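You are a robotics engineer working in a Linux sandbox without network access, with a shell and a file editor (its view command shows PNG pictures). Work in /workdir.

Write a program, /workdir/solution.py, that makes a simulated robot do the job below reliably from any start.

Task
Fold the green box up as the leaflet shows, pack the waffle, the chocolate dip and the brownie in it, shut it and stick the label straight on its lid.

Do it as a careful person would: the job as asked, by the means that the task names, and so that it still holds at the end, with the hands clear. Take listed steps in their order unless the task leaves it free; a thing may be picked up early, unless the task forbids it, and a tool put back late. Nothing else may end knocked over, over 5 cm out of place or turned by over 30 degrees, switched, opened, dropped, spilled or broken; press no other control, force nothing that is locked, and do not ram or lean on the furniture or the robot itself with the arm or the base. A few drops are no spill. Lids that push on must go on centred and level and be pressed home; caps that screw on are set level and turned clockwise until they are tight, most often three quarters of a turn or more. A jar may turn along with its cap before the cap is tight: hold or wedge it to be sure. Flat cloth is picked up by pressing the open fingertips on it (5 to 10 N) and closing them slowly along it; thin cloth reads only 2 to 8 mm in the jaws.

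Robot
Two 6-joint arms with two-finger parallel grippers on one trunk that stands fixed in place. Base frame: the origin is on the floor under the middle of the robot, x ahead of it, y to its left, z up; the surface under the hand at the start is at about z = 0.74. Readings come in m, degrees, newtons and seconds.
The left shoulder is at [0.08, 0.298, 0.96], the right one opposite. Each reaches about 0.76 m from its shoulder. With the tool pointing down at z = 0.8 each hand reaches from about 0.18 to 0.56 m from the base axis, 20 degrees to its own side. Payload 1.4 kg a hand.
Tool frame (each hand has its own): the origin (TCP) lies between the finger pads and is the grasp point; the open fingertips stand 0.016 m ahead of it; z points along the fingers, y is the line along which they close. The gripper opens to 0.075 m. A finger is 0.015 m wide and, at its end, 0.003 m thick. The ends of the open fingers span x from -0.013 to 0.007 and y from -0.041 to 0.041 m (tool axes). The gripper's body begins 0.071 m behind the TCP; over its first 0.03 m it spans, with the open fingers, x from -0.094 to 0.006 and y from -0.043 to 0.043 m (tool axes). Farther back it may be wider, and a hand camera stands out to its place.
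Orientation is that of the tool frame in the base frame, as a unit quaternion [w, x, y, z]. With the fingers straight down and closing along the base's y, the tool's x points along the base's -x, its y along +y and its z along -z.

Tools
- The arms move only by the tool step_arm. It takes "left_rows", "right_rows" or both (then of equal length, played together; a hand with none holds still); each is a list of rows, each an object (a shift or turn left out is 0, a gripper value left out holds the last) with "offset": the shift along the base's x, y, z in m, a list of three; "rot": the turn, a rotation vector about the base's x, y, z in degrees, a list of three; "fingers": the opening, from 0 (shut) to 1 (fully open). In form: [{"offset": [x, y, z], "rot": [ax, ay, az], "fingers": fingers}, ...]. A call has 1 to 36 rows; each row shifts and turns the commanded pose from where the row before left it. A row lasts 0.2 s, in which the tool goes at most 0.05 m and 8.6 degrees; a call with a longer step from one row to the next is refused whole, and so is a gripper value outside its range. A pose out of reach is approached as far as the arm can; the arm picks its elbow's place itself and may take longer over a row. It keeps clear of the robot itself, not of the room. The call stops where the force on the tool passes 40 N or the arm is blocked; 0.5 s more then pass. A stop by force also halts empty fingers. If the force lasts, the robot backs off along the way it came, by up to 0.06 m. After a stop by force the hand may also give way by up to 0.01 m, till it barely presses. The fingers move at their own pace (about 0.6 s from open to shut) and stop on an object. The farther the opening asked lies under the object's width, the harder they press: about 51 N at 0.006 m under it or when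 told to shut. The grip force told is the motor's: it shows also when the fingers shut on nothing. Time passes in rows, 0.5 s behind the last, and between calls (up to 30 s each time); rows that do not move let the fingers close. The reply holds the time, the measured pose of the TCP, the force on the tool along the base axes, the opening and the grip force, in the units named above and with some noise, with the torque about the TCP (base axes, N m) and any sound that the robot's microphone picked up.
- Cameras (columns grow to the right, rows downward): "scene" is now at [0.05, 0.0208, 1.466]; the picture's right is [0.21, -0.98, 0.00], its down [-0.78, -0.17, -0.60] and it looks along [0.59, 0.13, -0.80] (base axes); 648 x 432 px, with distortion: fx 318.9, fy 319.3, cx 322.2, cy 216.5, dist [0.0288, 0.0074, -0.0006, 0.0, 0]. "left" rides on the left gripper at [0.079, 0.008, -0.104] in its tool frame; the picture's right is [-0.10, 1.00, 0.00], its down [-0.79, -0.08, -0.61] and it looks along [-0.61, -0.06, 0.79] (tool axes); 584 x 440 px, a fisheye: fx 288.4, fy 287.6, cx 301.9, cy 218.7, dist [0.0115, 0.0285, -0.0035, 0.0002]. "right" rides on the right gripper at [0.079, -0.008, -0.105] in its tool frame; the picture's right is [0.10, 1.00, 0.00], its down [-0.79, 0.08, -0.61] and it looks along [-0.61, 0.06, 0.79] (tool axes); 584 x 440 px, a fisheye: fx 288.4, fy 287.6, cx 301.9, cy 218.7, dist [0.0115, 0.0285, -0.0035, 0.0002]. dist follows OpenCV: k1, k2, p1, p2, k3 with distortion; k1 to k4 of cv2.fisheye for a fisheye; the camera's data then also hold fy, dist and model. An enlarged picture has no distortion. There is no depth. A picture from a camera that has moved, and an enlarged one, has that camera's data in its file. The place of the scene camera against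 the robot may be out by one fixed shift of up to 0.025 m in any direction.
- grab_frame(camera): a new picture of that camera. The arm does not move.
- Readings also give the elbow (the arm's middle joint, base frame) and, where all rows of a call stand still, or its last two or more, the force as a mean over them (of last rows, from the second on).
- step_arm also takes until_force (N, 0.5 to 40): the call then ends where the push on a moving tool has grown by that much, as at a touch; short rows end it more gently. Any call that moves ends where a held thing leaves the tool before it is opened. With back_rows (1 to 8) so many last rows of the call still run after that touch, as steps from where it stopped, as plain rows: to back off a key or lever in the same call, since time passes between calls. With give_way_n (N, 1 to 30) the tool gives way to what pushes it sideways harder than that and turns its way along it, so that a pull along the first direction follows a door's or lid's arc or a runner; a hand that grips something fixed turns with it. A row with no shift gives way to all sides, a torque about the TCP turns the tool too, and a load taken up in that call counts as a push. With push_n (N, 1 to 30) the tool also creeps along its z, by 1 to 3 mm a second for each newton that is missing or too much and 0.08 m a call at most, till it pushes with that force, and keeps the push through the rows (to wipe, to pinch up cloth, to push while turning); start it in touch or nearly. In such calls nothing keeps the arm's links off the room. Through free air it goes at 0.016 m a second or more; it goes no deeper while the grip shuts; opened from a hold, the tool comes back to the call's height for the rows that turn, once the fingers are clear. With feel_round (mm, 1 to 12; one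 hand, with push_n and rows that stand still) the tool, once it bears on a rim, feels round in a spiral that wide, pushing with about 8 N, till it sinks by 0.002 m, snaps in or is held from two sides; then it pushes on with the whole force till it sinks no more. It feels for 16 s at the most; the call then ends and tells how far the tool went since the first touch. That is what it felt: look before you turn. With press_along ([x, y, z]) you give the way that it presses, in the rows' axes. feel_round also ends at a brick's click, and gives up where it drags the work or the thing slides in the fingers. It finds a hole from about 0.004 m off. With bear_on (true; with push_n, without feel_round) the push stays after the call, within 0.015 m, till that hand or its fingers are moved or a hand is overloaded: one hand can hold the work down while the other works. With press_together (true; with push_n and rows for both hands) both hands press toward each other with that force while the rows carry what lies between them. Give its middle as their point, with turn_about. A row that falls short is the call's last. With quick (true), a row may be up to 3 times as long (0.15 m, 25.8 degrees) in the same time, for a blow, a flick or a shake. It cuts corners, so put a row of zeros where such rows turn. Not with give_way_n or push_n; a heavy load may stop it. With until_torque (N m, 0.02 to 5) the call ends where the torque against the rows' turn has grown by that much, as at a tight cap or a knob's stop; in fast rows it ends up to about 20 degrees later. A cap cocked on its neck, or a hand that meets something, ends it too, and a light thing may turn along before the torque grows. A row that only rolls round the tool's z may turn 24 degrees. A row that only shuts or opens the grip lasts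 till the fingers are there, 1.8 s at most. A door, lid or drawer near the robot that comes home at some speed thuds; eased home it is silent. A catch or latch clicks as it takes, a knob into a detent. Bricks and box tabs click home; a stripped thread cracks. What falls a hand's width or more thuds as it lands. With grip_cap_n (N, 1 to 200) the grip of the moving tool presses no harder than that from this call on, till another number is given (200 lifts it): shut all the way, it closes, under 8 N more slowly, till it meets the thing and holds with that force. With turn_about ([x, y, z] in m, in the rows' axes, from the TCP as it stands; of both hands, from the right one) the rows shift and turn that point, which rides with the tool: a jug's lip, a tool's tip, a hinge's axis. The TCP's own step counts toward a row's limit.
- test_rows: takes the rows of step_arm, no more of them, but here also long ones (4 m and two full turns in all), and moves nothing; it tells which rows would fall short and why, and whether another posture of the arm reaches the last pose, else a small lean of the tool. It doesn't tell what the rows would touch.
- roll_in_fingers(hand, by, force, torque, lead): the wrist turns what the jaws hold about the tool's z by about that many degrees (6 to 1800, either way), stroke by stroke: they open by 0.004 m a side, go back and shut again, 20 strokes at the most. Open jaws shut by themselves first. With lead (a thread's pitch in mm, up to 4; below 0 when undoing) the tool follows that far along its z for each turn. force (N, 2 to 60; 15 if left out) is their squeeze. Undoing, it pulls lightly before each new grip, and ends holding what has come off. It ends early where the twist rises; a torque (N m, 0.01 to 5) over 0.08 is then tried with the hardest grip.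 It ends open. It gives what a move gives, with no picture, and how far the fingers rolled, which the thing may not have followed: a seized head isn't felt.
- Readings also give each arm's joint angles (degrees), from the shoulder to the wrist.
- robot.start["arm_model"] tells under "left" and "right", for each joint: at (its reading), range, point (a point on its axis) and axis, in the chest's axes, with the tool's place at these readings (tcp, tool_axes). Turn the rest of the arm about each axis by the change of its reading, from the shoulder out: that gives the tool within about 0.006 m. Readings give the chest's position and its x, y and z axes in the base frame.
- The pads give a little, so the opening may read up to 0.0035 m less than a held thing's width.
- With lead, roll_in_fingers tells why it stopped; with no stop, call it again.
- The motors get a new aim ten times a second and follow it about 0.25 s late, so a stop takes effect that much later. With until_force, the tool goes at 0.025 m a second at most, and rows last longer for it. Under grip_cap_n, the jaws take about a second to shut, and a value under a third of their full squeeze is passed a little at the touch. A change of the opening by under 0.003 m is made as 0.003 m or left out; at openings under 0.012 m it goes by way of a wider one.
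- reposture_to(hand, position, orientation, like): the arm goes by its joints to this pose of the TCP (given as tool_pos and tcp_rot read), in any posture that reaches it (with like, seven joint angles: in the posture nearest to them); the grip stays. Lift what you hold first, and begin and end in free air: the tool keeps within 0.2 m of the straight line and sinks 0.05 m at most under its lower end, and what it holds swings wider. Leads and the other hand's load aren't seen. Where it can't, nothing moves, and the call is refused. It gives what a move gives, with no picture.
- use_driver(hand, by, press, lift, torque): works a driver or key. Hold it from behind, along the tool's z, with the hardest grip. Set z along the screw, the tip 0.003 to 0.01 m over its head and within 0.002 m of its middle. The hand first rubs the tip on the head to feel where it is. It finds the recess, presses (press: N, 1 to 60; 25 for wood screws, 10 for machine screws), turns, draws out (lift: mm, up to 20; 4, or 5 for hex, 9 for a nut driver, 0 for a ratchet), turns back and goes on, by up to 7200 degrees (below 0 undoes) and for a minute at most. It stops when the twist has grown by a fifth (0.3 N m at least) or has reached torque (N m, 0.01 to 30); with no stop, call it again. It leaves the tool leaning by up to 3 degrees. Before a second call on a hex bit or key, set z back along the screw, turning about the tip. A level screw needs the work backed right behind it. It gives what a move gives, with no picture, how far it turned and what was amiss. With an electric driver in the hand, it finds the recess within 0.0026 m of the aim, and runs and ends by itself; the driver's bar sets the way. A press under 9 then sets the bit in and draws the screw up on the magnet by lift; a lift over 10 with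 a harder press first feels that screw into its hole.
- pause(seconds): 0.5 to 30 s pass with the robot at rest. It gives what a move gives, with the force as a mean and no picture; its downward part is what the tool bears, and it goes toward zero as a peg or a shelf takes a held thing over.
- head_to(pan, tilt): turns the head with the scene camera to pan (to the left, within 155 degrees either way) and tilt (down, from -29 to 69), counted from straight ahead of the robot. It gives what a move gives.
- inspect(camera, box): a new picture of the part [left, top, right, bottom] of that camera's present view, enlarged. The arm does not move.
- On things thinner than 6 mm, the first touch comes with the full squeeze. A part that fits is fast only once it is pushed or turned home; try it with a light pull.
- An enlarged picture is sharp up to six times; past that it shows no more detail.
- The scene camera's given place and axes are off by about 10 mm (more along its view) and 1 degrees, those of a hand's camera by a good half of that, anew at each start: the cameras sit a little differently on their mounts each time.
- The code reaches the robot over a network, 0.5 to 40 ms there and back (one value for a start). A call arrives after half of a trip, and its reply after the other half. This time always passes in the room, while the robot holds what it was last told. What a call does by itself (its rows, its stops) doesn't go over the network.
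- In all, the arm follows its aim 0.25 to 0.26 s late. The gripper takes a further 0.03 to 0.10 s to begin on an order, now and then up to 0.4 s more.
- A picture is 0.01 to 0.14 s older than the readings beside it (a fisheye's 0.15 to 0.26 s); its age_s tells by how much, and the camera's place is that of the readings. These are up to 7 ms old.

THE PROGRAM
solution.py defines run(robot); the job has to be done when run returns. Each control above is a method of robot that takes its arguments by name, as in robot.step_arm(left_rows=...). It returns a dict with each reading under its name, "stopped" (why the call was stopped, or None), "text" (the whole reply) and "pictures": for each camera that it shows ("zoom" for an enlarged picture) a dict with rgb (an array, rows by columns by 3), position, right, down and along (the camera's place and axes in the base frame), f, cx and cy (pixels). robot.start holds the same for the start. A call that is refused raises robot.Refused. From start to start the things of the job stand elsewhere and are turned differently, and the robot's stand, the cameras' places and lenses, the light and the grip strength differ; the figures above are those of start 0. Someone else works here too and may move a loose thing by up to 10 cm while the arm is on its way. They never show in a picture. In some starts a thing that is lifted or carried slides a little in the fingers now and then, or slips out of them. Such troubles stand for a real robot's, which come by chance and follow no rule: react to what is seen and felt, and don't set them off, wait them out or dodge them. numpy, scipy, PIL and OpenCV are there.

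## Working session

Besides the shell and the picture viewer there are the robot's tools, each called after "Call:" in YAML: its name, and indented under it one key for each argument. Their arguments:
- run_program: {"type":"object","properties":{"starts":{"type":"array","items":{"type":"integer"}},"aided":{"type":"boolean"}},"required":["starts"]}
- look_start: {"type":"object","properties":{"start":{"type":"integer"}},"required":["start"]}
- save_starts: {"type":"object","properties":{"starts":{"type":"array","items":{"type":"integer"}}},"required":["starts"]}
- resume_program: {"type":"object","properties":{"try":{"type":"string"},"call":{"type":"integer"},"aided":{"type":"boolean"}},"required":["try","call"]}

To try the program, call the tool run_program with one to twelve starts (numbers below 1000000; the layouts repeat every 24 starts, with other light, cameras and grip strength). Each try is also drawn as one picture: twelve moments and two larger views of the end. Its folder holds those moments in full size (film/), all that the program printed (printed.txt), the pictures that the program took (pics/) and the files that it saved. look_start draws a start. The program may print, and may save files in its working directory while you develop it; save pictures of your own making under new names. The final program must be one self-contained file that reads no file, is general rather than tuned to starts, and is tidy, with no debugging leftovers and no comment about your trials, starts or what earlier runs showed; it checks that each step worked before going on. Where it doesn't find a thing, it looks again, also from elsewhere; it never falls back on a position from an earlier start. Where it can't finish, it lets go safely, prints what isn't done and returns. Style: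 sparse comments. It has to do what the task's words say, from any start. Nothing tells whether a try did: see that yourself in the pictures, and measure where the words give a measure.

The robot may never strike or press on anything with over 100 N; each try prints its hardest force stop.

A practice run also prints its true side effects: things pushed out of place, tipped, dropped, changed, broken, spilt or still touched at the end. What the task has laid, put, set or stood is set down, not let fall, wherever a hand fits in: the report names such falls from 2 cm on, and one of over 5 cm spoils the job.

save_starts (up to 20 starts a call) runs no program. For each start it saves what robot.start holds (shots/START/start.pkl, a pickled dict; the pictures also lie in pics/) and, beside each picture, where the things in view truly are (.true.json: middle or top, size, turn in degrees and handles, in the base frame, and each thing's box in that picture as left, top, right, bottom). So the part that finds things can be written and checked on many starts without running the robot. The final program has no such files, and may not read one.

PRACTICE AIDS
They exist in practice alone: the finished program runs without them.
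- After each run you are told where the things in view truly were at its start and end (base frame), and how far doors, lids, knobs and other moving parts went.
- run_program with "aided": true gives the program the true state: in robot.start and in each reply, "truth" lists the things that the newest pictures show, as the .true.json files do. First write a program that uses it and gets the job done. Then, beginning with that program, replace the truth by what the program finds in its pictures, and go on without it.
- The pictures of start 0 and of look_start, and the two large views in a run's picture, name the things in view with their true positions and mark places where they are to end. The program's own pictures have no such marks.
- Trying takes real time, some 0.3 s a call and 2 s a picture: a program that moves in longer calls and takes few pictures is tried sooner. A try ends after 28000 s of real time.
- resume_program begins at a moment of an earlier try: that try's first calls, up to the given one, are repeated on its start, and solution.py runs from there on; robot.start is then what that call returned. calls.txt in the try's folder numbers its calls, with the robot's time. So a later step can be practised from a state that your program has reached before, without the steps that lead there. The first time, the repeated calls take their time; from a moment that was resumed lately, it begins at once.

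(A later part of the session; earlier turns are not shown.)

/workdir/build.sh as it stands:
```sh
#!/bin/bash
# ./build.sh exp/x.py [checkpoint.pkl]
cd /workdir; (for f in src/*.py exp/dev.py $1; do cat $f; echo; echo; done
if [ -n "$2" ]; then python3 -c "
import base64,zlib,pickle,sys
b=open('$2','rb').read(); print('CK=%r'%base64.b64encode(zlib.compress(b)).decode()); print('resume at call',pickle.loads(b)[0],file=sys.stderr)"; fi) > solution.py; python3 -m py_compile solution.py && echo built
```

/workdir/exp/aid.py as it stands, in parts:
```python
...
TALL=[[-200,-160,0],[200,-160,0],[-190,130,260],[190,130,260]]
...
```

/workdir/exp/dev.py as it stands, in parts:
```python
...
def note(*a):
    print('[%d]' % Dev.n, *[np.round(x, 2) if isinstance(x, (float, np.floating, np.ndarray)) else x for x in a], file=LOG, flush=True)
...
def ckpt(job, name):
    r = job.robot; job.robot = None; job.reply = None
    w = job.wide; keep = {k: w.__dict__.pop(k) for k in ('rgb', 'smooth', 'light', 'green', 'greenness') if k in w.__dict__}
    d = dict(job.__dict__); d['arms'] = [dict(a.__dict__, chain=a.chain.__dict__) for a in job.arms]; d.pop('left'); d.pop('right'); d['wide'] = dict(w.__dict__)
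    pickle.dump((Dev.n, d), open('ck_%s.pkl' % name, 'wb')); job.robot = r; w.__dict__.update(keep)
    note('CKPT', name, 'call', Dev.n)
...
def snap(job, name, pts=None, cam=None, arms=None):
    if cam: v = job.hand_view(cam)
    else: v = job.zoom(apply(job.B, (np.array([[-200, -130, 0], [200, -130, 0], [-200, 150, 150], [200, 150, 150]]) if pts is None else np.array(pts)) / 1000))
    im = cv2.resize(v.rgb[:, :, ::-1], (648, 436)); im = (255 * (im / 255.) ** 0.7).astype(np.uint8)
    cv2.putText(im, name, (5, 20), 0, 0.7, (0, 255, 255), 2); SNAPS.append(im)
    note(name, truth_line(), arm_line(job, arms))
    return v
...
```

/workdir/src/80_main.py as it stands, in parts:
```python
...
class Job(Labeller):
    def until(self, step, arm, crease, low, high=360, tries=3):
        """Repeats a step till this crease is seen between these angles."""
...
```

```bash
cd /workdir && cat src/56_food.py src/57_layout.py
```

```text
# ---------------------------------------------------------------- food
# A thing's frame lies on the table under its middle, with x along its length.

FOOD = {"waffle": mm(120, 56, 18), "chocolate dip": mm(52, 52, 17), "brownie": mm(65, 45, 16)}
FEEDER = mm(120, 118, 75)
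GENTLE = 4.0


def grid(xs, ys):
    return np.array([(x, y, 0) for x in xs for y in ys], float)


def patch(size, step=0.012):
    return grid(*(np.linspace(-a / 2, a / 2, int(a / step) + 2) for a in size[:2]))


def distance(F, size, P):
    """How far these points lie outside a thing's footprint."""
    Q = np.abs(apply(inv(F), P)[..., :2]) - size[:2] / 2
    return beyond(Q[..., 0], Q[..., 1])


def grasp(turn, lean, along=0):
    """The hand in a thing's frame: jaws across its width at turn 0, leaning toward the camera's side."""
    low = 3 + 7 * abs(np.sin(np.radians(lean)))
    return pose(R=rz(turn)) @ tool(mm(along + (9 - low) * tan(lean), 0, low), (tan(lean), 0, -1), (-1, 0, 0))


def span(name, G):
    return FOOD[name][int(abs(G[1, 1]) > 0.7)]


class Packer(Slider):
    def can_take(self, name, F, G):
        """Whether the left hand can go to this grasp with its open fingers clear of the other food."""
        fingers = apply(F @ G, grid((-0.02, 0, 0.008), (-0.043, -0.035, 0.035, 0.043)) + TIP)
        return (all(distance(P, FOOD[other], fingers).min() > 0.003 for other, P in self.food.items() if other != name)
                and self.left.comfort(F @ G)[1] > 2)

    def packing(self, name, F):
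        """The grasp for this food, and the hand's pose that sets it down in the box; None if there is none."""
        if name == "waffle":
            tilted = pose(mm(-22, 26, 0)) @ hinge(mm(0, -28, 0), (1, 0, 0), np.radians(14))
            choices = [(grasp(turn, lean), tilted @ grasp(final, lean)) for lean in (0, 8, 16, 24) for turn in (0, 180) for final in (0, 180)]
        elif name == "brownie":
            choices = [(grasp(turn, lean), pose(mm(-32, -25, 0), rz(90)) @ grasp(0, lean)) for lean in (14, 10, 18) for turn in (90, 270)]
        else:
            tilted = pose(mm(44, -25, 0)) @ hinge(mm(-22, 0, 0), (0, -1, 0), np.radians(6)) @ pose(R=rz(90))
            ahead = np.degrees(np.arctan2(F[1, 3] - 0.3, F[0, 3] - 0.06)) - yaw_of(F)
            choices = [(grasp(ahead + turn, lean), tilted @ grasp(0, lean)) for lean in (14, 18) for turn in (0, 30, -30, 60, -60, 90)]
        return next(((G, T) for G, T in choices if self.can_take(name, F, G) and self.left.comfort(self.packing_place @ T)[1] > 2), None)

    def grasps(self, name):
        """Any grasps that serve to move this food on the table, the best first."""
        turns = range(0, 360, 20) if name == "chocolate dip" else (0, 180, 90, 270) if name == "brownie" else (0, 180)
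        leans = (0, 14, -14, 28, -28, 38, -38, 46)
        for along in (0, -20, 20, -40, 40) if name == "waffle" else (0,):
            yield from (G for lean in leans for turn in turns for G in [grasp(turn, lean, along)] if self.can_take(name, self.food[name], G))

    def free_places(self, name, taken):
        """Places on the table for this food that are clear of the points `taken`, the nearest first."""
        now, size = self.food[name], FOOD[name]
        others = [apply(F, patch(FOOD[other] + 0.02)) for other, F in self.food.items() if other != name]
        taken = np.concatenate([taken] + others)
        places = [pose([x, y, TABLE], rz(yaw_of(now) + turn)) for turn in range(-90, 91, 30)
                  for x in np.arange(self.table_front + 0.04, 0.6, 0.02) for y in np.arange(0.15, self.table_left - 0.03, 0.02)]
        for F in sorted(places, key=lambda F: gap(F, now) @ np.array([1, 0.001]) + 0.5 * abs(F[0, 3] - 0.42)):
            x, y, _ = apply(F, patch(size, 1)).T
            if x.min() > self.table_front + 0.015 and y.max() < self.table_left - 0.025 and distance(F, size, taken).min() > 0.012:
                yield F

    def take_up(self, name, G):
        """Looks again from just above, then grips gently; False if the food isn't in the jaws."""
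        arm = self.left
        self.approach(arm, raised(self.food[name] @ G, 0.04), 1.0, tolerance=None)
        before = self.food[name]
        if not self.look_closely(name) or gap(before, self.food[name])[0] > 0.015 or not self.can_take(name, self.food[name], G):
            return False
        T = self.food[name] @ G
        self.go({arm: raised(T, 0.026)}, tolerance=0.002)
        self.go({arm: T}, step=0.005, tolerance=0.0015)
        self.grip(arm, 0.0, grip_cap_n=GENTLE)
        self.trace("gripped " + name, arm)
        if abs(arm.width - span(name, G) + 0.002) < 0.008:
            return self.go({arm: raised(arm.goal, 0.03)}, step=0.01)
        self.grip(arm, 1.0)
        return False

    def set_down(self, T, clear, opening):
        """Carries the food to the hand's pose T and lets go; False if it left the jaws on the way."""
        arm, width = self.left, self.left.width
        path = arm.route([lifted(arm.goal, clear), lifted(T, clear)])
        held = self.play({arm: path}) and arm.width > width - 0.008
        if held:
            self.settle([arm], 0.002)
            held = self.go({arm: raised(T, 0.022)}, step=0.012, tolerance=0.002) and self.go({arm: T}, step=0.004, tolerance=0.0015)
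        self.trace("set down", arm)
        self.grip(arm, min(1.0, (width + opening) / OPEN))
        return held

    def move_aside(self, name, taken):
        """Moves food to a free place, if possible one from which it can be packed."""
        grasps = list(islice(self.grasps(name), 6))
        if not grasps:
            return self.pull_in(name, taken)
        places = ((F, G) for F in self.free_places(name, taken) for G in grasps if self.can_take(name, F, G))
        first = next(places, None)
        if first is None:
            raise Trouble("there is no free place for the %s" % name)
        F, G = next((found for found in chain([first], islice(places, 400)) if self.packing(name, found[0])), first)
        if self.take_up(name, G) and self.set_down(F @ G, 0.04, 0.02):
            self.food[name] = F
        self.go({self.left: raised(self.left.goal, 0.05)}, step=0.012)

    def pull_in(self, name, taken):
        """Draws food that is too far off for a grasp toward the robot, with a fingertip lightly on its top."""
        arm, size = self.left, FOOD[name]
        shoulder = np.r_[arm.chain.points[0, :2], TABLE + size[2]]

        def touch():
            spots = apply(self.food[name], patch(np.maximum(size - [0.045, 0.036, 0], 0.002), 1) + [0, 0, size[2]])
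            spot = min(spots, key=lambda p: np.linalg.norm(p - shoulder))
            out = unit(spot - shoulder)
            poses = [tool(spot, out * tan(lean) - [0, 0, 1], -out) @ pose(mm(-6, 0, 0)) for lean in range(20, 55, 2)]
            return next((T for T in poses if arm.comfort(T)[1] > 2), poses[-1]), spot

        T, spot = touch()
        way = np.array([0.5, max(spot[1], self.B[1, 3] + 0.27), spot[2]]) - spot
        lane = np.concatenate([apply(shifted(self.food[name], k * way), patch(size + 0.03)) for k in np.linspace(0, 1.2, 9)])
        for other, F in self.food.items():
            if other != name and distance(F, FOOD[other], lane).min() < 0 and next(self.grasps(other), None) is not None:
                return self.move_aside(other, np.r_[taken, lane])
        self.approach(arm, raised(T, 0.03), 0.0, clear=0.06, tolerance=None)
        if self.look_closely(name):
            T, _ = touch()
            self.go({arm: raised(T, 0.008)}, step=0.008, tolerance=0.002)
            self.go({arm: T}, step=0.003, loads={arm: [0, 0, -2]})
            self.trace("touch", arm)
            self.go({arm: shifted(T, 0.1 * way)}, step=0.006, loads={arm: 1.5 * unit(way) - [0, 0, 2]})
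            self.go({arm: shifted(T, way)}, step=0.01)
            self.trace("pulled", arm)
        self.go({arm: raised(arm.T, 0.05)}, step=0.012, loads={arm: np.zeros(3)})

    def pack(self, name):
        arm = self.left
        G, T = self.packing(name, self.food[name])
        if not self.take_up(name, G):
            return
        T = self.B @ T
        if self.set_down(T, 0.095, 0.008):
            if name == "waffle":
                self.play({arm: [shifted(T, self.force(0, -0.002, 0.004))] * 2})
                self.grip(arm, (FOOD[name][1] - 0.006) / OPEN)
                self.trace("pushed", arm)
                self.grip(arm, (FOOD[name][1] + 0.004) / OPEN)
        self.go({arm: [shifted(arm.goal, -d * T[:3, 2]) for d in (0.025, 0.1)]}, step=0.012)
# ---------------------------------------------------------------- making room

BLANK = np.r_[EDGE_POINT[EDGE_OPEN][::2], grid(np.arange(-0.2, 0.21, 0.04), (-0.03, 0.01, 0.04)),
              grid(np.arange(-0.12, 0.13, 0.04), np.arange(-0.1, 0.23, 0.04))]


def elbow_room(side, wide):
    """Where the fingers work beside the flat blank, in the box frame."""
    return np.r_[grid(side * np.arange(0.24, 0.245 + wide + 0.005, 0.005), np.arange(-0.015, 0.08, 0.015)),
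                 grid(side * np.arange(0.15, 0.165 + wide, 0.01), np.arange(-0.15, 0.17, 0.02))]


class Arranger(Packer):
    def choose_place(self):
        """Where the box is folded: lid away from the robot, and far enough from the feeder."""
        x = max(0.415, self.table_front + 0.07)
        for y in np.arange(0.05, 0.22, 0.005):
            self.place = pose([x, y, TABLE + CARD], rz(-90))
            if (distance(self.feeder, FEEDER, apply(self.place, elbow_room(1, 0.048))).min() > 0
                    and distance(self.feeder, FEEDER, apply(self.place, BLANK)).min() > 0.02):
                break
        self.packing_place = self.place

    def slide_route(self):
        """Poses that take the blank to its place: to a spot with room, round, and on."""
        start, goal = (np.r_[apply(T, HUB)[:2], yaw_of(T)] for T in (self.B, self.place))
        turn = wrap(goal[2] - start[2])
        now = apply(self.B, BLANK)
        room = min(0.02, distance(self.feeder, FEEDER, now).min() - 0.002)
        farthest = max(now[:, 0].max(), apply(self.place, BLANK)[:, 0].max()) + 0.012
        best = np.inf, None
        for by in (turn, turn - 360 * np.sign(turn))[:1 + (abs(turn) > 100)]:
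            end = np.r_[goal[:2], start[2] + by]
            routes = [[start, end]] + [[start, (x, y, start[2] + early * by), (x, y, end[2]), end] for early in (0, 0.3)
                                       for x in goal[0] + np.array([-0.03, 0, 0.03]) for y in np.arange(-0.04, 0.22, 0.025)]
            for route in routes:
                stops = [pose([x, y, TABLE + CARD], rz(yaw)) @ pose(-HUB) for a, b in zip(route, route[1:])
                         for x, y, yaw in np.linspace(a, b, int(np.linalg.norm(np.subtract(b, a) * [50, 50, 0.15])) + 2)[1:]]
                swept = np.array([apply(T, BLANK) for T in stops])
                cost = (len(stops) + 4000 * max(0, room - distance(self.feeder, FEEDER, swept).min())
                        + 3000 * max(0, swept[..., 0].max() - farthest) + 100 * swept[..., 1].max())
                if cost < best[0]:
                    best = cost, stops
        return best[1]

    def needed(self, route):
        return np.concatenate([apply(T, BLANK) for T in route] + [apply(self.place, elbow_room(-1, 0.022))])

    def arrange(self):
        """Clears the food out of the blank's way and slides the blank to its place."""
        for _ in range(30):
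            route = self.slide_route()
            taken = self.needed(route)
            blocking = [name for name, F in self.food.items() if distance(F, FOOD[name], taken).min() < 0.005]
            d, a = gap(self.B, self.place)
            if blocking:
                taken = np.r_[taken, apply(self.B, BLANK)]
                self.move_aside(max(blocking, key=lambda name: self.food[name][1, 3]), taken)
                self.park([self.left])
                self.survey()
            elif d > 0.008 or a > 2.5:
                turned = np.cumsum([gap(A, B)[1] for A, B in zip([self.B] + route, route)])
                self.drag([T for T, by in zip(route, turned) if by <= turned[-1] / np.ceil(turned[-1] / 62) + 3])
                self.look_flat()
            else:
                return
        raise Trouble("the flat box can't be brought to a place for folding")
```

```bash
cd /workdir && cat src/70_lid.py src/75_label.py exp/aid.py exp/dev.py tmp/mv.py
```

```text
# ---------------------------------------------------------------- shutting the lid

class Shutter(Folder):
    def spot(self, name, point, **angles):
        """A point of a panel, in the box frame, with some creases at other angles than they are now."""
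        return apply(panel_poses(np.eye(4), {**self.angles, **angles})[name], mm(*point)) * 1000

    def hold_side(self, arm):
        T = self.at((arm.side * 99.5, -22, 45), (0, tan(42), -1))
        self.approach(arm, T, 0.42, clear=0.1)
        self.grip(arm, 0.0, grip_cap_n=35)
        self.play({arm: [arm.T] * 4}, loads={arm: [0, 0, -16]})

    def swing_wing(self, arm):
        """Pinches a wing and turns it about its crease, which puts no load on the lid's hinge."""
        s, name = arm.side, "wing" + "LR"[arm.side > 0]

        def pinch(w):
            return self.on_panel(name, {**self.angles, name: w}, (s * 121, 196, -0.8), (-s * tan(55), -1, 0), (s, 0, 0))

        first = self.angles[name]
        self.approach(arm, pinch(first) @ pose(mm(0, 0, -50)), 0.45, clear=0.19, tolerance=None)
        self.go({arm: pinch(first)}, step=0.012, tolerance=0.002)
        self.grip(arm, 0.0, grip_cap_n=35)
        self.trace("pinched", arm)
        self.go({arm: [pinch(w) for w in np.linspace(first, 105, 8)[1:]]}, turn=5)
        self.trace("swung", arm)
        self.go({arm: [pinch(w) for w in (90, 75, 60)]})
        self.grip(arm, 0.45, grip_cap_n=200)
        self.go({arm: arm.goal @ pose(mm(0, 0, -55))})

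    def squeeze_wing(self, arm):
        """One finger pushes the wing past square; the jaws then press it flat on the lid."""
        s, holder, width = arm.side, self.other(arm), 0.068
        hold = holder.load.copy()
        lid = dict(self.angles)

        def jaws(u, ahead=-4):
            return self.on_panel("lid", lid, (s * u, 196, ahead), (-s * tan(55), -1, 0), (s, 0, 0))

        self.approach(arm, jaws(150), width / OPEN, clear=0.19, tolerance=0.002)
        for u, newtons in ((105, 1.5), (68, 2.5)):
            push = self.force(-s * newtons, 0, 0)
            self.go({arm: jaws(u)}, step=0.008, loads={arm: push, holder: hold - 0.5 * push})
        self.trace("past", arm)
        self.go({arm: jaws(66, 4)}, step=0.004, loads={arm: np.zeros(3), holder: hold})
        self.grip(arm, 0.012 / OPEN, grip_cap_n=200)
        self.trace("squeezed", arm)
        self.grip(arm, 1.0)
        self.go({arm: [jaws(66, 32), jaws(150, 32)]}, step=0.012)

    def turn_box(self, arm, goal):
        """Slides the box to `goal` by the wall that this hand holds."""
        held = inv(self.B) @ arm.T
        self.play({arm: [arm.T] * 2}, loads={arm: [0, 0, -3]})
        self.go({arm: [B @ held for B in line(self.B, goal, 0.012, 5)]}, tolerance=0.003)
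        self.B = arm.T @ inv(held)

    def swing_tuck(self, arm):
        def pinch(w):
            return self.on_panel("tuck", {**self.angles, "tuck": w}, (arm.side * 50, 286, -0.8), (-arm.side * tan(50), -1, 0), (arm.side, 0, 0))

        first = self.angles["tuck"]
        self.approach(arm, pinch(first) @ pose(mm(0, 0, -55)), 0.45, clear=0.2, tolerance=None)
        self.go({arm: pinch(first)}, step=0.012, tolerance=0.002)
        self.grip(arm, 0.0, grip_cap_n=35)
        self.trace("pinched", arm)
        self.go({arm: [pinch(w) for w in np.linspace(first, 83, 8)[1:]]}, turn=5, loads={arm: self.force(0, 1, -2)})
        self.bear({arm: self.force(0, -0.5, -3)}, 2)
        self.trace("swung", arm)

    def astride(self, arm, lid, depth, roll, width, off=0):
        """Jaws across the lid's end, the rear fingertip on the lid; roll tips the hand back from the lid's plane."""
        s = arm.side
        hand = rx(-roll) @ np.array([[-s * tan(35), -1, 0], [s, 0, 0]]).T
        T = self.on_panel("lid", {**self.angles, "lid": lid}, (s * 20, 249.1 - depth, -CARD * 1000 - off), *hand.T)
        return T @ pose([0, width / 2 * np.sign(T[:3, 1] @ self.force(0, -1, -0.5)), 0])

    def clasp_lid(self, arm):
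        """Takes the bent tuck flap over from the other hand and squeezes it against the lid."""
        other, width = self.other(arm), 0.053
        lid = np.degrees((61.6 - 37 - 1000 * apply(inv(self.B) @ other.T, TIP)[1]) / 119.4)
        self.approach(arm, self.astride(arm, lid, -15, 0, width, 7), width / OPEN, clear=0.25, tolerance=0.002)
        self.go({arm: self.astride(arm, lid, -3, 0, width, 7)}, step=0.004)
        self.go({arm: self.astride(arm, lid, 4, 0, width, 6)}, step=0.004, loads={arm: [0, 0, -4], other: np.zeros(3)})
        self.grip(other, 0.4, grip_cap_n=200)
        self.go({other: other.goal @ pose(mm(0, 0, -45))})
        self.trace("handed", arm)
        self.go({arm: self.astride(arm, lid, 15, 0, width)}, step=0.004, loads={arm: [0, 0, -2]})
        for width in (0.045, 0.036):
            self.play({arm: [self.astride(arm, lid, 15, 0, width)] * 2}, width / OPEN)
        self.trace("clasped", arm)

    def lower_lid(self, arm):
        """Swings the clasped lid down, then rolls the hand over the rear fingertip so that the flap opens inside the box."""
        width = 0.036
        for lid, newtons in ((15, 3.5), (30, 4), (45, 2.5), (66, 2)):
            self.go({arm: self.astride(arm, lid, 15, 0, width)}, turn=4, loads={arm: [0, 0, -newtons]})
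            self.trace("lid %d" % lid, arm)
        for lid, roll, wider, newtons in ((69, 20, 0.04, 3), (72, 42, 0.046, 4), (77, 70, 0.05, 5), (88, 88, 0.04, 7)):
            path = line(arm.goal, self.astride(arm, lid, 20, roll, wider), 0.005, 4)
            self.play({arm: path}, np.linspace(width, wider, len(path) + 1)[1:] / OPEN, {arm: [0, 0, -newtons]})
            width = wider
            self.trace("roll %d" % lid, arm)
        self.let_go(arm, 0.06)

    def press_lid(self, arm):
        def tip(lid):
            return self.at(self.spot("lid", (arm.side * 30, 228, -1.6), lid=lid, back=90), (-arm.side * 0.3, 0.15, -1))

        first = min(self.angles["lid"], 88)
        self.approach(arm, raised(tip(first), 0.008), 0.0, clear=0.16, tolerance=0.002)
        self.go({arm: [tip(lid) for lid in np.linspace(first, 91, 4)]}, step=0.005, loads={arm: [0, 0, -2]})
        self.bear({arm: [0, 0, -12]})
        self.trace("pressed", arm)
        self.let_go(arm, 0.06)
# ---------------------------------------------------------------- the label
# The label's frame lies in its middle, with y from the free end toward the feeder.

LABEL = mm(60, 90, 0)
LID_TOP = 0.068
STICK_AT = pose([0.02, 0, LID_TOP])
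FINGER_BACKS = np.array([(x, s * (3 + b / 4), 16 - b) for s in (-1, 1) for b in range(0, 88, 6) for x in (7, -1 - 0.9 * b)]
                        + [(x, s * 43, z) for s in (-1, 1) for x in range(-94, 7, 20) for z in (-71, -101)]) / 1000


def nip(style, v, z):
    """Jaws across the label's faces: tilted about its width by one angle, and turned in that plane by the other."""
    tilt, turn, side = style
    along = rx(-tilt) @ rz(turn) @ [0, 1, 0]
    return tool(mm(turn / 6, v, z), along, side * np.cross(rx(-tilt)[:, 2], along))


def laying_height(style):
    """How near the lid the fingertips can come before another part of the hand meets the box, in mm."""
    P = apply(STICK_AT @ nip(style, -26, 0), FINGER_BACKS)
    over = (np.abs(P[:, 0]) < 0.11) & (np.abs(P[:, 1]) < 0.068)
    return max(20, 1000 * (LID_TOP - P[over, 2].min()) + 4)


class Labeller(Shutter):
    def label_plan(self):
        """A pinch that the right arm can make both at the feeder and on the lid, and where the box stands for it."""
        arm = self.right
        styles = sorted(((tilt, turn, side) for tilt in (35, 42, 50) for turn in range(-60, 61, 15) for side in (1, -1)),
                        key=lambda style: laying_height(style) + 0.3 * style[0])
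        styles = [s for s in styles if min(arm.comfort(self.label @ nip(s, *p))[1] for p in ((-33, 2), (-60, 25), (-10, 75))) > 2]
        x, y, z = self.B[:3, 3]
        places = [self.B] + [pose([x + dx, y, z], rz(turn) @ self.B[:3, :3]) for turn, dx in ((0, 0.03), (20, 0.02), (35, 0.02), (50, 0.02))]
        for B in places:
            for style in styles:
                low = laying_height(style)
                if min(arm.comfort(B @ STICK_AT @ nip(style, *p))[1] for p in ((-12, 70), (-26, low), (-55, low + 6))) > 2:
                    return style, B
        raise Trouble("the label is out of reach")

    def peel_label(self, style):
        arm = self.right
        self.approach(arm, self.label @ nip(style, -33, 2) @ pose(mm(0, 0, -35)), 0.35, clear=0.12, tolerance=0.002)
        before = self.label
        if not self.look_at_label() or gap(before, self.label)[0] > 0.01:
            return False
        self.go({arm: self.label @ nip(style, -33, 2)}, step=0.006, tolerance=0.001)
        self.grip(arm, 0.0, grip_cap_n=20)
        return self.go({arm: [self.label @ nip(style, v, z) for v, z in ((-31, 12), (-26, 25), (-18, 45), (-10, 75))]}, step=0.006)

    def lay_label(self, style):
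        """Touches the far end down, unrolls the label toward the front and draws the fingers off its end."""
        arm, low, F = self.right, laying_height(style), self.B @ STICK_AT
        free = 0.078 * np.array(polar(style[0] + 5, 1000))

        def tip(z):
            return F @ nip(style, np.interp(z, [10, free[1] - 10, free[1]], [-33, 38 - free[0], 45 - free[0]]), z)

        self.approach(arm, tip(free[1] + 12), None, clear=0.12, tolerance=0.001)
        self.trace("over", arm)
        self.go({arm: [tip(z) for z in np.linspace(free[1], low, 6)]}, step=0.004)
        self.trace("laid", arm)
        self.play({arm: [raised(tip(low), 0.003)] * 3}, 0.13, grip_cap_n=200)
        self.go({arm: F @ nip(style, -58, low + 8)}, step=0.004)
        self.trace("off", arm)
        self.go({arm: raised(arm.goal, 0.05)})

    def rub_label(self):
        arm = self.right
        for u, v in ((0, 30), (0, 0), (-15, -33), (15, -33)):
            T = self.label @ tool(mm(u, v, 0), (-0.3, 0.15, -1), (0, -1, 0))
            self.approach(arm, raised(T, 0.004), 0.0, clear=LID_TOP + 0.03, tolerance=None)
            self.go({arm: T}, step=0.004, loads={arm: [0, 0, -3]})
            self.bear({arm: [0, 0, -7]}, 3)
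            self.let_go(arm, 0.025)
EDGE=[.22,.21,.29,.2,.29,.29,.2,.29,.27,.3,.21,.27,.32,.36,.25,.26,.25,.28,.27,.3,.27,.37,.26,.29]
LAY=[(.43,.09),(.41,.06),(.40,-.06),(.32,0),(.47,-.07),(.42,.04),(.46,.21),(.42,.12),(.39,-.04),(.40,-.03),(.47,.07),(.45,-.02),(.42,-.10),(.55,.03),(.50,-.05),(.46,-.04),(.48,.03),(.48,-.02),(.40,.07),(.46,-.08),(.41,.04),(.44,-.03),(.46,-.01),(.54,-.01)]
STEPS='calibrate survey choose_place arrange fold_left fold_right lock_sides pack_food fold_wings shut_lid stick_label'.split()
TALL=[[-200,-160,0],[200,-160,0],[-190,130,260],[190,130,260]]
def things_line():
    return ' '.join('%s%s,%.0f,t%s'%(k[0],np.round(np.array(t['centre'])*1000).astype(int).tolist(),t['yaw'],t['tilt']) for k,t in Dev.truth.items() if k in ('waffle','brownie','chocolate dip','label'))
def record(j,view,tag):
    Dev.k=getattr(Dev,'k',0)+1
    d=dict(tag=tag,rgb=cv2.imencode('.png',view.rgb)[1],view={k:getattr(view,k) for k in ('T','f','c','model','dist','size')},B=j.B,angles=dict(j.angles),truth=Dev.truth,toff=j.toff,arms=[(a.T,a.width,a.chain.frames(a.q)[1]) for a in j.arms],before=getattr(j,'before',None))
    pickle.dump(d,open('v%03d_%03d.pkl'%(Dev.n,Dev.k),'wb'))
class Aided(Job):
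    def trace(j,tag='',arm=None):
        note(tag,things_line() if tag.split(' ')[0] in 'gripped set pushed touch pulled over laid off'.split() else truth_line(),arm_line(j,[arm]) if arm else '')
    def mark(j,name): ckpt(j,name)
    def sync(j):
        for n in CREASES: j.angles.setdefault(n,0.0)
        j.before=(j.B,dict(j.angles))
        if not hasattr(j,'toff'):
            j.toff=j.B@inv(true_B()); note('toff',j.toff[:3,3]*1000)
            j.table_front=EDGE[int(np.argmin(np.linalg.norm(np.array(LAY)-Dev.truth['green box']['centre'][:2],axis=1)))]; j.table_left=0.58
        if 'green box' in Dev.truth: j.B=j.toff@true_B()
        for k,n in NAMES.items():
            if k in Dev.truth: j.angles[n]=Dev.truth[k]['now']
    def look(j,*creases):
        P=np.concatenate([apply(T,PANELS[n][3]) for n,T in panel_poses(j.B,j.angles).items()]+[apply(j.B,mm(*TALL)*[1,1,0.6])])
        v=j.zoom(P,8); j.sync(); record(j,v,'look '+' '.join(creases)); note('look',*creases,truth_line()); Dev.last=v
    look_flat=look
    def things(j):
        for k in FOOD:
            if k in Dev.truth:
                t=Dev.truth[k]; F=j.toff@pose([*t['centre'][:2],TABLE],rz(t['yaw'])); F[2,3]=TABLE
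                if k in j.food and abs(wrap(yaw_of(F)-yaw_of(j.food[k])))>90: F=F@pose(R=rz(180))
                j.food[k]=F
                if distance(j.B,mm(200,120),F[None,:3,3])[0]<0 and j.angles['outerL']>80: j.food.pop(k)
        if 'label' in Dev.truth: t=Dev.truth['label']; j.label=j.toff@pose(t['centre'],rz(t['yaw']))
        if 'label feeder' in Dev.truth: t=Dev.truth['label feeder']; j.feeder=j.toff@pose([*t['centre'][:2],TABLE],rz(t['yaw']))
    def survey(j):
        if not hasattr(j,'food'): j.food={}
        v=j.scene(); j.sync(); j.things(); record(j,v,'survey'); note('survey',things_line())
    def look_closely(j,name):
        v=j.hand_view(j.left); j.things(); record(j,v,'close '+name); return True
    def look_at_label(j):
        v=j.hand_view(j.right); j.things(); record(j,v,'close label'); return True
def experiment(j):
    try:
        for name in STEPS[STEPS.index(globals().get('FROM','calibrate')):STEPS.index(globals().get('TO','stick_label'))+1]:
            note('==',name); getattr(j,name)(); ckpt(j,name)
    except Trouble as e: note('TROUBLE',e,traceback.format_exc().splitlines()[-7::2][:3])
    snap(j,'end',TALL,arms=[])
import pickle, base64, os, traceback, time, zlib
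np.set_printoptions(linewidth=200, suppress=True, precision=1)
LOG = open('log.txt', 'w')
def note(*a):
    print('[%d]' % Dev.n, *[np.round(x, 2) if isinstance(x, (float, np.floating, np.ndarray)) else x for x in a], file=LOG, flush=True)
def moved(r):
    new={t['name'].replace('green box ', ''): t for t in r.get('truth',[])}
    return ' '.join('%s=%.0f'%(SHORT[k],t['now']) for k,t in new.items() if k in SHORT and k in Dev.truth and abs(t['now']-Dev.truth[k]['now'])>0.7)
class Dev:
    n = 0
    moves = []
    job = None
    truth = {}
    def __init__(self, robot): self.r = robot; self.start = robot.start; self.Refused = robot.Refused
    def __getattr__(self, name):
        def call(**k):
            Dev.n += 1
            r = getattr(self.r, name)(**k)
            if r.get('stopped'): note('STOPPED', r['stopped'])
            extra = [l for l in r['text'].splitlines() if not l.startswith(('t:', 'left_', 'right_', 'chest', 'head pan', 'left joints', 'right joints', 'stops so far', 'stopped in'))]
            if name == 'step_arm' and extra: note('TEXT', extra)
            if name == 'step_arm' and Dev.job is not None:
                for a in Dev.job.arms:
                    if a.hand + '_rows' in k: Dev.moves.append((a.hand, a.told.copy(), read_pose(r, a.hand), read_joints(r, a.hand), r[a.hand + '_wrist_force'], r[a.hand + '_ft_torque'], a.aim.copy(), a.way.copy(), Dev.n, a.goal.copy(), a.strain.copy(), r[a.hand + '_grip_width'], moved(r)))
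            if 'truth' in r: Dev.truth = {t['name'].replace('green box ', ''): t for t in r['truth']}
            return r
        return call
def ckpt(job, name):
    r = job.robot; job.robot = None; job.reply = None
    w = job.wide; keep = {k: w.__dict__.pop(k) for k in ('rgb', 'smooth', 'light', 'green', 'greenness') if k in w.__dict__}
    d = dict(job.__dict__); d['arms'] = [dict(a.__dict__, chain=a.chain.__dict__) for a in job.arms]; d.pop('left'); d.pop('right'); d['wide'] = dict(w.__dict__)
    pickle.dump((Dev.n, d), open('ck_%s.pkl' % name, 'wb')); job.robot = r; w.__dict__.update(keep)
    note('CKPT', name, 'call', Dev.n)
def restore(cls, robot, blob):
    Dev.n, d = pickle.loads(blob)
    job = cls.__new__(cls); job.__dict__.update(d); job.robot = robot; job.clicks = 0
    def mk(c, dd):
        o = c.__new__(c); o.__dict__.update(dd); return o
    job.arms = [mk(Arm, dict(dict(load=np.zeros(3), strain=np.zeros(6), contact=TIP), **dict(a, chain=mk(Chain, a['chain'])))) for a in d['arms']]; job.left, job.right = job.arms; job.wide = mk(View, d['wide'])
    return job
SHORT = {'front wall': 'F', 'back wall': 'B', 'lid': 'lid', 'tuck flap': 'tuck'}
for s_ in ('left', 'right'):
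    for a_, b_ in (('front ear', 'fe'), ('back ear', 'be'), ('outer wall', 'o'), ('wall top', 't'), ('inner wall', 'i'), ('lid wing', 'w')): SHORT[s_ + ' ' + a_] = b_ + s_[0].upper()
SHOW = []
def truth_line():
    t = Dev.truth
    if 'green box' not in t: return ''
    b = t['green box']
    return 'box %s %.0f tilt %s | ' % (b['centre'], b['yaw'], b['tilt']) + ' '.join('%s=%.0f' % (SHORT[k], t[k]['now']) for k in SHORT if k in t and abs(t[k]['now'])>0.5 and (SHORT[k] in SHOW or not SHOW))
def arm_line(job, arms=None):
    return ' '.join('%s tip %s err %s F %s w%.0f' % (a.hand[0], np.round(apply(inv(job.B) @ a.T, TIP) * 1000, 1), np.round(job.B[:3, :3].T @ (apply(a.T, TIP) - apply(a.goal, TIP)) * 1000, 1), np.round(job.B[:3, :3].T @ a.force), a.width * 1000) for a in (job.arms if arms is None else arms))
SNAPS = []
def snap(job, name, pts=None, cam=None, arms=None):
    if cam: v = job.hand_view(cam)
    else: v = job.zoom(apply(job.B, (np.array([[-200, -130, 0], [200, -130, 0], [-200, 150, 150], [200, 150, 150]]) if pts is None else np.array(pts)) / 1000))
    im = cv2.resize(v.rgb[:, :, ::-1], (648, 436)); im = (255 * (im / 255.) ** 0.7).astype(np.uint8)
    cv2.putText(im, name, (5, 20), 0, 0.7, (0, 255, 255), 2); SNAPS.append(im)
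    note(name, truth_line(), arm_line(job, arms))
    return v
def sheet():
    for k in range(0, len(SNAPS), 9):
        ims = SNAPS[k:k + 9]; ims = ims + [np.zeros_like(ims[0])] * (-len(ims) % 3)
        g = np.vstack([np.hstack(ims[i:i + 3]) for i in range(0, len(ims), 3)])
        cv2.imwrite('sheet%d.jpg' % (k // 9), cv2.resize(g, None, fx=0.8, fy=0.8, interpolation=cv2.INTER_AREA))
def run(robot):
    robot = Dev(robot); cls = globals().get('Aided', Job)
    try:
        job = restore(cls, robot, zlib.decompress(base64.b64decode(CK))) if 'CK' in globals() else cls(robot)
        Dev.job = job
        experiment(job)
    except Exception:
        note(traceback.format_exc())
    try: ckpt(job, 'end')
    except Exception: pass
    sheet(); pickle.dump(Dev.moves, open('moves.pkl', 'wb'))
def closeup(job, arm, name, point, half=22):
    v = View(job.robot.start['pictures'][arm.hand]) if False else None
    if not hasattr(job, 'fish'):
        w = job.hand_view(arm); job.fish = dict(f=w.f, c=w.c, model=w.model, dist=w.dist)
    w = View.__new__(View); w.__dict__.update(job.fish)
    p = w.project(np.array([point]), arm.mount)[0]
    r = job.robot.inspect(camera=arm.hand, box=[int(p[0] - half * 1.5), int(p[1] - half), int(p[0] + half * 1.5), int(p[1] + half)])
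    im = cv2.resize(np.asarray(r['pictures']['zoom']['rgb'])[:, :, ::-1], (648, 436)); im = (255 * (im / 255.) ** 0.6).astype(np.uint8)
    cv2.putText(im, name, (5, 20), 0, 0.7, (0, 255, 255), 2); SNAPS.append(im)
NAMES = {'front wall': 'front', 'back wall': 'back', 'lid': 'lid', 'tuck flap': 'tuck'}
for s_, c_ in (('left', 'L'), ('right', 'R')):
    for a_, b_ in (('front ear', 'fear'), ('back ear', 'bear'), ('outer wall', 'outer'), ('wall top', 'top'), ('inner wall', 'inner'), ('lid wing', 'wing')): NAMES[s_ + ' ' + a_] = b_ + c_
def true_B():
    t = Dev.truth; b = t['green box']
    P, Q = [(0, 0)], [b['centre'][:2]]
    for k, p in (('front wall', (0, -61.6)), ('back wall', (0, 61.6)), ('left outer wall', (-103.3, 0)), ('right outer wall', (103.3, 0))):
        if k in t: P.append(p); Q.append(t[k]['pivot'][:2])
    P, Q = np.array(P) / 1000, np.array(Q)
    f = least_squares(lambda x: np.r_[((P @ rz(x[2])[:2, :2].T + x[:2] - Q) * 1000).ravel(), wrap(x[2] - b['yaw'])], [*b['centre'][:2], b['yaw']]).x
    return pose([f[0], f[1], TABLE + CARD], rz(f[2]))
def tlook(j, tag='', arms=None, pic=None):
    """dev: pose and angles from the truth"""
    if pic is None: j.scene()
    else: snap(j, tag, pic, arms=arms or [])
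    if not hasattr(j, 'toff'): j.toff = j.B @ inv(true_B()); note('toff', j.toff[:3, 3] * 1000)
    if 'green box' in Dev.truth: j.B = j.toff @ true_B()
    for k, n in NAMES.items():
        if k in Dev.truth: j.angles[n] = Dev.truth[k]['now']
    if pic is None: note(tag, truth_line(), arm_line(j, arms) if arms else '')
exec(open('/workdir/tmp/off.py').read())
run,a,b=sys.argv[1],int(sys.argv[2]),int(sys.argv[3]); d=glob.glob('runs/%s*'%run)[0]
j=load(d+'/ck_end.pkl'); M=pickle.load(open(d+'/moves.pkl','rb'))
vs=sorted(glob.glob(d+'/v*.pkl')); v=[f for f in vs if int(os.path.basename(f)[1:4])<=a]; B=pickle.load(open(v[-1],'rb'))['B'] if v else j.B
for m in M:
    if len(m)>8 and a<=m[8]<=b:
        arm=j.left if m[0]=='left' else j.right; arm.way=m[7]; arm.strain=m[10]
        q=arm.chain.ik(m[2],m[3])[0]; T=inv(B)@arm.true_pose(q); G=inv(B)@m[9]
        tips=[apply(T,TIP+[0,s*m[11]/2,0])*1000 for s in (-1,1)]
        print(m[8],m[0][0],'tips',*np.round(tips,1)[:1+(m[11]>0.01)],'lag',np.round((apply(G,TIP)-apply(T,TIP))*1000,1),'F',np.round(B[:3,:3].T@m[4]),'q',np.round(np.degrees(q)).astype(int),m[12])
```

```bash
cd /workdir && ls runs/067_start0 | head -50; cut -c1-230 runs/067_start0/log.txt | tail -40; cat tmp/off.py
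```

```text
calls.txt
ck_arrange.pkl
ck_calibrate.pkl
ck_choose_place.pkl
ck_end.pkl
ck_survey.pkl
ck_wall20.pkl
film
film.png
log.txt
moves.pkl
pics
printed.txt
sheet0.jpg
solution.py
v042_001.pkl
v044_002.pkl
v065_003.pkl
v076_004.pkl
v085_005.pkl
v092_006.pkl
v105_007.pkl
v117_008.pkl
v128_009.pkl
v131_010.pkl
v146_011.pkl
v158_012.pkl
v169_013.pkl
v180_014.pkl
[0] == calibrate
[41] calibrated [9, 9] [True, True] 0.55
[41] CKPT calibrate call 41
[41] == survey
[42] toff [-4.7  0.6  0. ]
[42] survey w[457, 403, 749],129,t0 c[320, 573, 748],-28,t0 b[336, 398, 748],170,t0 l[402, -283, 815],-84,t0
[42] CKPT survey call 42
[42] == choose_place
[42] CKPT choose_place call 42
[42] == arrange
[51] gripped waffle w[461, 405, 749],129,t0 c[320, 573, 748],-28,t0 b[336, 398, 748],170,t0 l[402, -283, 815],-84,t0 l tip [-302.2  107.7    1.8] err [-0.3  4.5  0.4] F [-1. -1.  2.] w48
[61] set down w[428, 448, 749],129,t0 c[320, 573, 748],-28,t0 b[336, 398, 748],170,t0 l[402, -283, 815],-84,t0 l tip [-352.2   86.     2.1] err [-1.4  0.   0.7] F [-1.  0.  4.] w48
[65] survey w[428, 448, 749],129,t0 c[320, 573, 748],-28,t0 b[336, 398, 748],170,t0 l[402, -283, 815],-84,t0
[76] look box [0.417, 0.077, 0.742] -85 tilt 0 | 
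[85] look box [0.418, 0.08, 0.741] -90 tilt 0 | 
[85] CKPT arrange call 85
[85] == fold_left
[92] look box [0.418, 0.08, 0.741] -90 tilt 0 | 
[103] flat box [0.418, 0.08, 0.741] -90 tilt 0 | beL=172 l tip [-22.5  84.1   7.9] err [-1.6  0.1 -0.3] F [ 0. -0.  9.] w75
[105] look bearL box [0.418, 0.08, 0.741] -90 tilt 0 | beL=94
[117] look fearL box [0.418, 0.08, 0.741] -90 tilt 0 | feL=12
[128] look front box [0.418, 0.08, 0.741] -90 tilt 0 | F=24 feL=29
[131] look fearL box [0.418, 0.08, 0.741] -90 tilt 0 | F=17 feL=10
[131] CKPT wall20 call 131
[142] flat box [0.419, 0.079, 0.741] -90 tilt 0 | F=152 feL=-43 beL=94 tL=1 feR=-42 beR=1 l tip [-37.7 -12.9  25.2] err [ 2.3 -4.8  8.8] F [ 1. -8. 22.] w0
[143] flat box [0.419, 0.079, 0.741] -90 tilt 0 | F=162 feL=-78 beL=94 tL=1 feR=-78 beR=1 l tip [-37.9  -9.6  16.5] err [ 2.1 -1.5  0.1] F [ 2. -5. 24.] w0
[146] look front box [0.419, 0.079, 0.741] -90 tilt 0 | F=84 feL=-37 beL=94 feR=-37 beR=1
[156] flat box [0.419, 0.079, 0.741] -90 tilt 0 | F=81 feL=-37 beL=94 tL=1 feR=-36 beR=1 l tip [-68.7 -60.2  12.4] err [-3.7 -2.6  1.4] F [-1.  6.  0.] w0
[158] look fearL box [0.419, 0.079, 0.741] -90 tilt 0 | F=81 feL=-37 beL=94 tL=1 feR=-36 beR=1
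[167] flat box [0.418, 0.079, 0.741] -90 tilt 0 | F=81 feL=-36 beL=94 tL=1 feR=-36 beR=1 l tip [-68.1 -60.1  13. ] err [-3.1 -2.5  2. ] F [-0.  5.  0.] w0
[169] look fearL box [0.418, 0.079, 0.741] -90 tilt 0 | F=81 feL=-36 beL=94 tL=1 feR=-36 beR=1
[178] flat box [0.418, 0.079, 0.741] -90 tilt 0 | F=81 feL=-36 beL=94 tL=1 feR=-36 beR=1 l tip [-67.8 -60.   12.7] err [-2.8 -2.4  1.7] F [-1.  5.  1.] w0
[180] look fearL box [0.418, 0.079, 0.741] -90 tilt 0 | F=81 feL=-36 beL=94 tL=1 feR=-36 beR=1
[180] TROUBLE the box's fearL panel stays at -36 degrees ['                     ~~~~~~~~~~~~~~~^^', '    self.until(self.crease_front_ear, L, "fearL", 84)', '  File "solution.py", line 1510, in until']
[181] end box [0.418, 0.079, 0.741] -90 tilt 0 | F=81 feL=-36 beL=94 tL=1 feR=-36 beR=1 
[181] CKPT end call 181
# offline helpers: exec(open('tmp/off.py').read())
import glob, pickle, os, sys
os.chdir('/workdir/tmp')
for f in sorted(glob.glob('/workdir/src/*.py')) + ['/workdir/exp/dev.py', '/workdir/exp/aid.py']: exec(open(f).read())
os.chdir('/workdir')
def load(p): return restore(Aided, None, open(p, 'rb').read())
def boxpts(x0, x1, y0, y1, z0, z1, d=8):
    g = np.stack(np.meshgrid(*[np.linspace(a, b, max(2, int((b - a) / d) + 1)) for a, b in ((x0, x1), (y0, y1), (z0, z1))]), -1).reshape(-1, 3)
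    return g[np.any((g == g.min(0)) | (g == g.max(0)), 1)]
def hand_parts(h):
    parts = {}
    for s, n in ((-1, 'f-'), (1, 'f+')):
        P = []
        for z in np.arange(16, -72, -3.0):
            b = 16 - z; x0 = -1 - b * 0.9; t = 3 + 0.25 * b
            for x in np.linspace(x0, 7, int((7 - x0) / 4) + 2):
                P += [(x, s * h, z), (x, s * min(h + t, max(43, h + 3.5)), z)]
        parts[n] = np.array(P)
    parts['body'] = np.r_[boxpts(-94, 6, -43, 43, -101, -71), boxpts(-78, -8, -35, 35, -200, -101)]
    parts['cam'] = np.r_[boxpts(66, 94, -22, 22, -120, -92, 6), np.linspace([0, 0, -135], [75, 0, -112], 14)]
    return {k: v / 1000 for k, v in parts.items()}
def seg_dist(P, a, b):
    t = np.clip((P - a) @ (b - a) / max((b - a) @ (b - a), 1e-12), 0, 1); return np.linalg.norm(P - a - t[:, None] * (b - a), axis=1)
def panel_dist(P, T, outline):
    Q = apply(inv(T), P); z = np.abs(Q[:, 2] + CARD / 2)
    e = np.min([seg_dist(Q[:, :2], a[:2], b[:2]) for a, b in zip(outline, np.roll(outline, -1, 0))], 0)
    return np.hypot(z, np.where(inside(outline, Q), 0, e)) - CARD / 2
def clearance(T, h, B, angles, limit=12, skip=()):
    out = []; poses = panel_poses(B, angles)
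    for n, P in hand_parts(h).items():
        P = apply(T, P); d = (P[:, 2].min() - TABLE) * 1000
        if d < limit: out.append('%s/table %.0f' % (n, d))
        for k, (_, _, _, o) in PANELS.items():
            if k in skip or apply(poses[k], o)[:, 2].max() < TABLE + 0.004: continue
            d = panel_dist(P, poses[k], o).min() * 1000
            if d < limit: out.append('%s/%s %.0f' % (n, k, d))
    return ', '.join(out)
def reach(arm, T, q=None):
    q, miss = arm.solve(T, arm.aim if q is None else q)
    m = np.degrees(np.minimum(q - arm.chain.low, arm.chain.high - q))
    return q, ('OK ' if miss < 0.001 else 'MISS%.0f ' % (miss * 1000)) + 'j%d:%.0f' % (m[3:].argmin() + 4, m[3:].min())
def draw(B, angles, hands, size=300, scale=0.75, centre=(0, 20, 90)):
    ims = []
    for ax in (np.array([[1, 0, 0], [0, 0, -1]]), np.array([[0, 1, 0], [0, 0, -1]]), np.array([[1, 0, 0], [0, -1, 0]])):
        im = np.full((size, int(size * 1.4), 3), 255, np.uint8)
        px = lambda P: np.round((apply(inv(B), P) * 1000 - centre) @ ax.T * scale + [size * 0.7, size / 2]).astype(np.int32)
        for k, T in panel_poses(B, angles).items(): cv2.polylines(im, [px(apply(T, PANELS[k][3]))], True, (0, 140, 0))
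        for c, (T, h) in zip(((200, 0, 0), (0, 0, 200)), hands):
            for n, P in hand_parts(h).items(): cv2.polylines(im, [cv2.convexHull(px(apply(T, P)))], True, c)
        ims.append(im)
    return np.hstack(ims)
HP=np.array([(0,0,0),(3,38,12),(3,-38,12),(-45,0,-86),(-85,35,-86),(-85,-35,-86),(0,35,-86),(0,-35,-86),(79,0,-104),(-44,0,-140),(40,0,-120)])/1000
GRP=np.array([0,1,1,2,3,3,4,4,5,6,7,8,9,10])
def spheres(arm,q):
    T,P,A=arm.chain.frames(q); return np.r_[apply(T,HP),P[[3,4]],[(P[3]*3+P[2])/4]]
def body_gap(arm,q):
    S=spheres(arm,q)*1000; r=np.array([-58,-54,1,-31,-33,-39,-35,-53,-25,-19,-5])[GRP]
    f=lambda dx,dz: np.where((dx>0)|(dz>0),np.hypot(np.maximum(dx,0),np.maximum(dz,0)),np.maximum(dx,dz))
    return (np.minimum(f(S[:,0]-224,S[:,2]-911),f(np.hypot(S[:,0]-65,np.abs(S[:,1])-300)-118,S[:,2]-1064))-r).min()
def arms_gap(L,ql,R,qr):
    r=np.array([17,5,15,16,8,14,31,10,34,46,51])[GRP]
    return (np.linalg.norm(spheres(L,ql)[:,None]-spheres(R,qr)[None],axis=-1)*1000-r[:,None]-r[None]).min()
def reach(arm, T, q=None):
    q, miss = arm.solve(T, arm.aim if q is None else q)
    m = np.degrees(np.minimum(q - arm.chain.low, arm.chain.high - q)); b = body_gap(arm, q)
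    return q, ('OK ' if miss < 0.001 else 'MISS%.0f ' % (miss * 1000)) + 'j%d:%.0f' % (m[1:].argmin() + 2, m[1:].min()) + (' BODY%.0f' % b if b < 40 else '')
def overhang(T,h,P,normal):
    "how far the finger (z<65) sticks out along `normal` (box frame) beyond its tip"
    Q=apply(inv(P)@T,np.r_[hand_parts(h)['f-'],hand_parts(h)['f+']])*1000; d=Q@normal
    return d[(Q[:,2]>45)&(Q[:,2]<63)].max()-d[Q[:,2]<Q[:,2].min()+6].max()
```

```bash
cd /workdir && cat > exp/r1.py <<'E'
def experiment(j):
    L,R=j.arms
    try:
        j.until(j.overbend_front_wall, L, "front", 78); ckpt(j,'wall90')
        j.until(j.crease_front_ear, L, "fearL", 84, tries=1)
    except Trouble as e: note('TROUBLE',e)
    snap(j,'end',TALL,arms=[])
E
./build.sh "exp/aid.py exp/r1.py" runs/067_start0/ck_wall20.pkl
```

```text
builtresume at call 131
```

Call:
resume_program:
  try: "067_start0"
  call: 131
  aided: true

```text
start 0: the program ran to its end; ended at 233 s after 26 calls; force stops 0; side effects: waffle box is still touched; picture: runs/068_start0/film.png
truly, at the start (base frame, m): green box middle [0.432, 0.085, 0.741], turned -76.0 degrees; waffle middle [0.457, 0.403, 0.749], turned 129.0 degrees; green box inside top [0.435, 0.086, 0.743], turned -76.0 degrees; chocolate dip middle [0.32, 0.573, 0.748], turned -28.0 degrees; brownie middle [0.336, 0.398, 0.748], turned 170.0 degrees; label middle [0.402, -0.283, 0.815], turned -84.0 degrees; label feeder middle [0.439, -0.279, 0.777], turned -84.0 degrees; green box left inner wall middle [0.379, 0.29, 0.741], turned to 0.0 degrees (shut 90.0, open 0.0); green box left front ear middle [0.309, 0.185, 0.741], turned to -0.0 degrees (shut 90.0, open 0.0); green box left wall top middle [0.388, 0.255, 0.741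], turned to 0.0 degrees (shut 90.0, open 0.0); green box left outer wall middle [0.397, 0.219, 0.741], turned to 0.0 degrees (shut 90.0, open 0.0); green box left back ear middle [0.491, 0.233, 0.741], turned to 0.0 degrees (shut 90.0, open 0.0); green box front wall middle [0.339, 0.062, 0.741], turned to 0.0 degrees (shut 90.0, open 0.0); green box right inner wall middle [0.485, -0.119, 0.741], turned to 0.0 degrees (shut 90.0, open 0.0); green box back wall middle [0.524, 0.109, 0.741], turned to -0.0 degrees (shut 90.0, open 0.0); green box right front ear middle [0.372, -0.062, 0.741], turned to -0.0 degrees (shut 90.0, open 0.0)
truly, at the end (base frame, m): green box middle [0.419, 0.079, 0.741], turned -90.0 degrees; waffle middle [0.428, 0.448, 0.749], turned 129.0 degrees; green box inside top [0.423, 0.079, 0.743], turned -90.0 degrees; chocolate dip middle [0.32, 0.573, 0.748], turned -28.0 degrees; brownie middle [0.336, 0.398, 0.748], turned 170.0 degrees; label middle [0.402, -0.283, 0.815], turned -84.0 degrees; green box back wall middle [0.515, 0.079, 0.741], turned to 0.0 degrees (shut 90.0, open 0.0); green box front wall middle [0.352, 0.08, 0.775], turned to 81.5 degrees (shut 90.0, open 0.0); green box left front ear middle [0.337, 0.202, 0.771], turned to -37.1 degrees (shut 90.0, open 0.0); green box right outer wall middle [0.418, -0.058, 0.742], turned to 0.0 degrees (shut 90.0, open 0.0); green box right back ear middle [0.512, -0.049, 0.742], turned to 0.8 degrees (shut 90.0, open 0.0); green box left outer wall middle [0.42, 0.217, 0.742], turned to 0.0 degrees (shut 90.0, open 0.0); green box left wall top middle [0.42, 0.254, 0.742], turned to 1.1 degrees (shut 90.0, open 0.0); green box right front ear middle [0.335, -0.042, 0.771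], turned to -37.4 degrees (shut 90.0, open 0.0); green box right wall top middle [0.418, -0.095, 0.742], turned to -0.0 degrees (shut 90.0, open 0.0); green box left back ear middle [0.514, 0.177, 0.769], turned to 93.8 degrees (shut 90.0, open 0.0)
truly, parts that move: green box left inner wall turns from 90 (shut) to 0 (open) degrees: 0 at the start, 0 to 0 on the way, -0 at the end; green box left front ear turns from 90 (shut) to 0 (open) degrees: -0 at the start, -78.4 to 54 on the way, -37.1 at the end; green box left wall top turns from 90 (shut) to 0 (open) degrees: 0 at the start, 0 to 1.1 on the way, 1.1 at the end; green box left outer wall turns from 90 (shut) to 0 (open) degrees: 0 at the start, -0.1 to 0 on the way, 0 at the end; green box left back ear turns from 90 (shut) to 0 (open) degrees: 0 at the start, 0 to 172 on the way, 93.8 at the end; green box front wall turns from 90 (shut) to 0 (open) degrees: 0 at the start, 0 to 161.7 on the way, 81.5 at the end; green box right inner wall turns from 90 (shut) to 0 (open) degrees: 0 at the start, 0 to 0 on the way, -0 at the end; green box back wall turns from 90 (shut) to 0 (open) degrees: -0 at the start, -0 to -0 on the way, 0 at the end
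```

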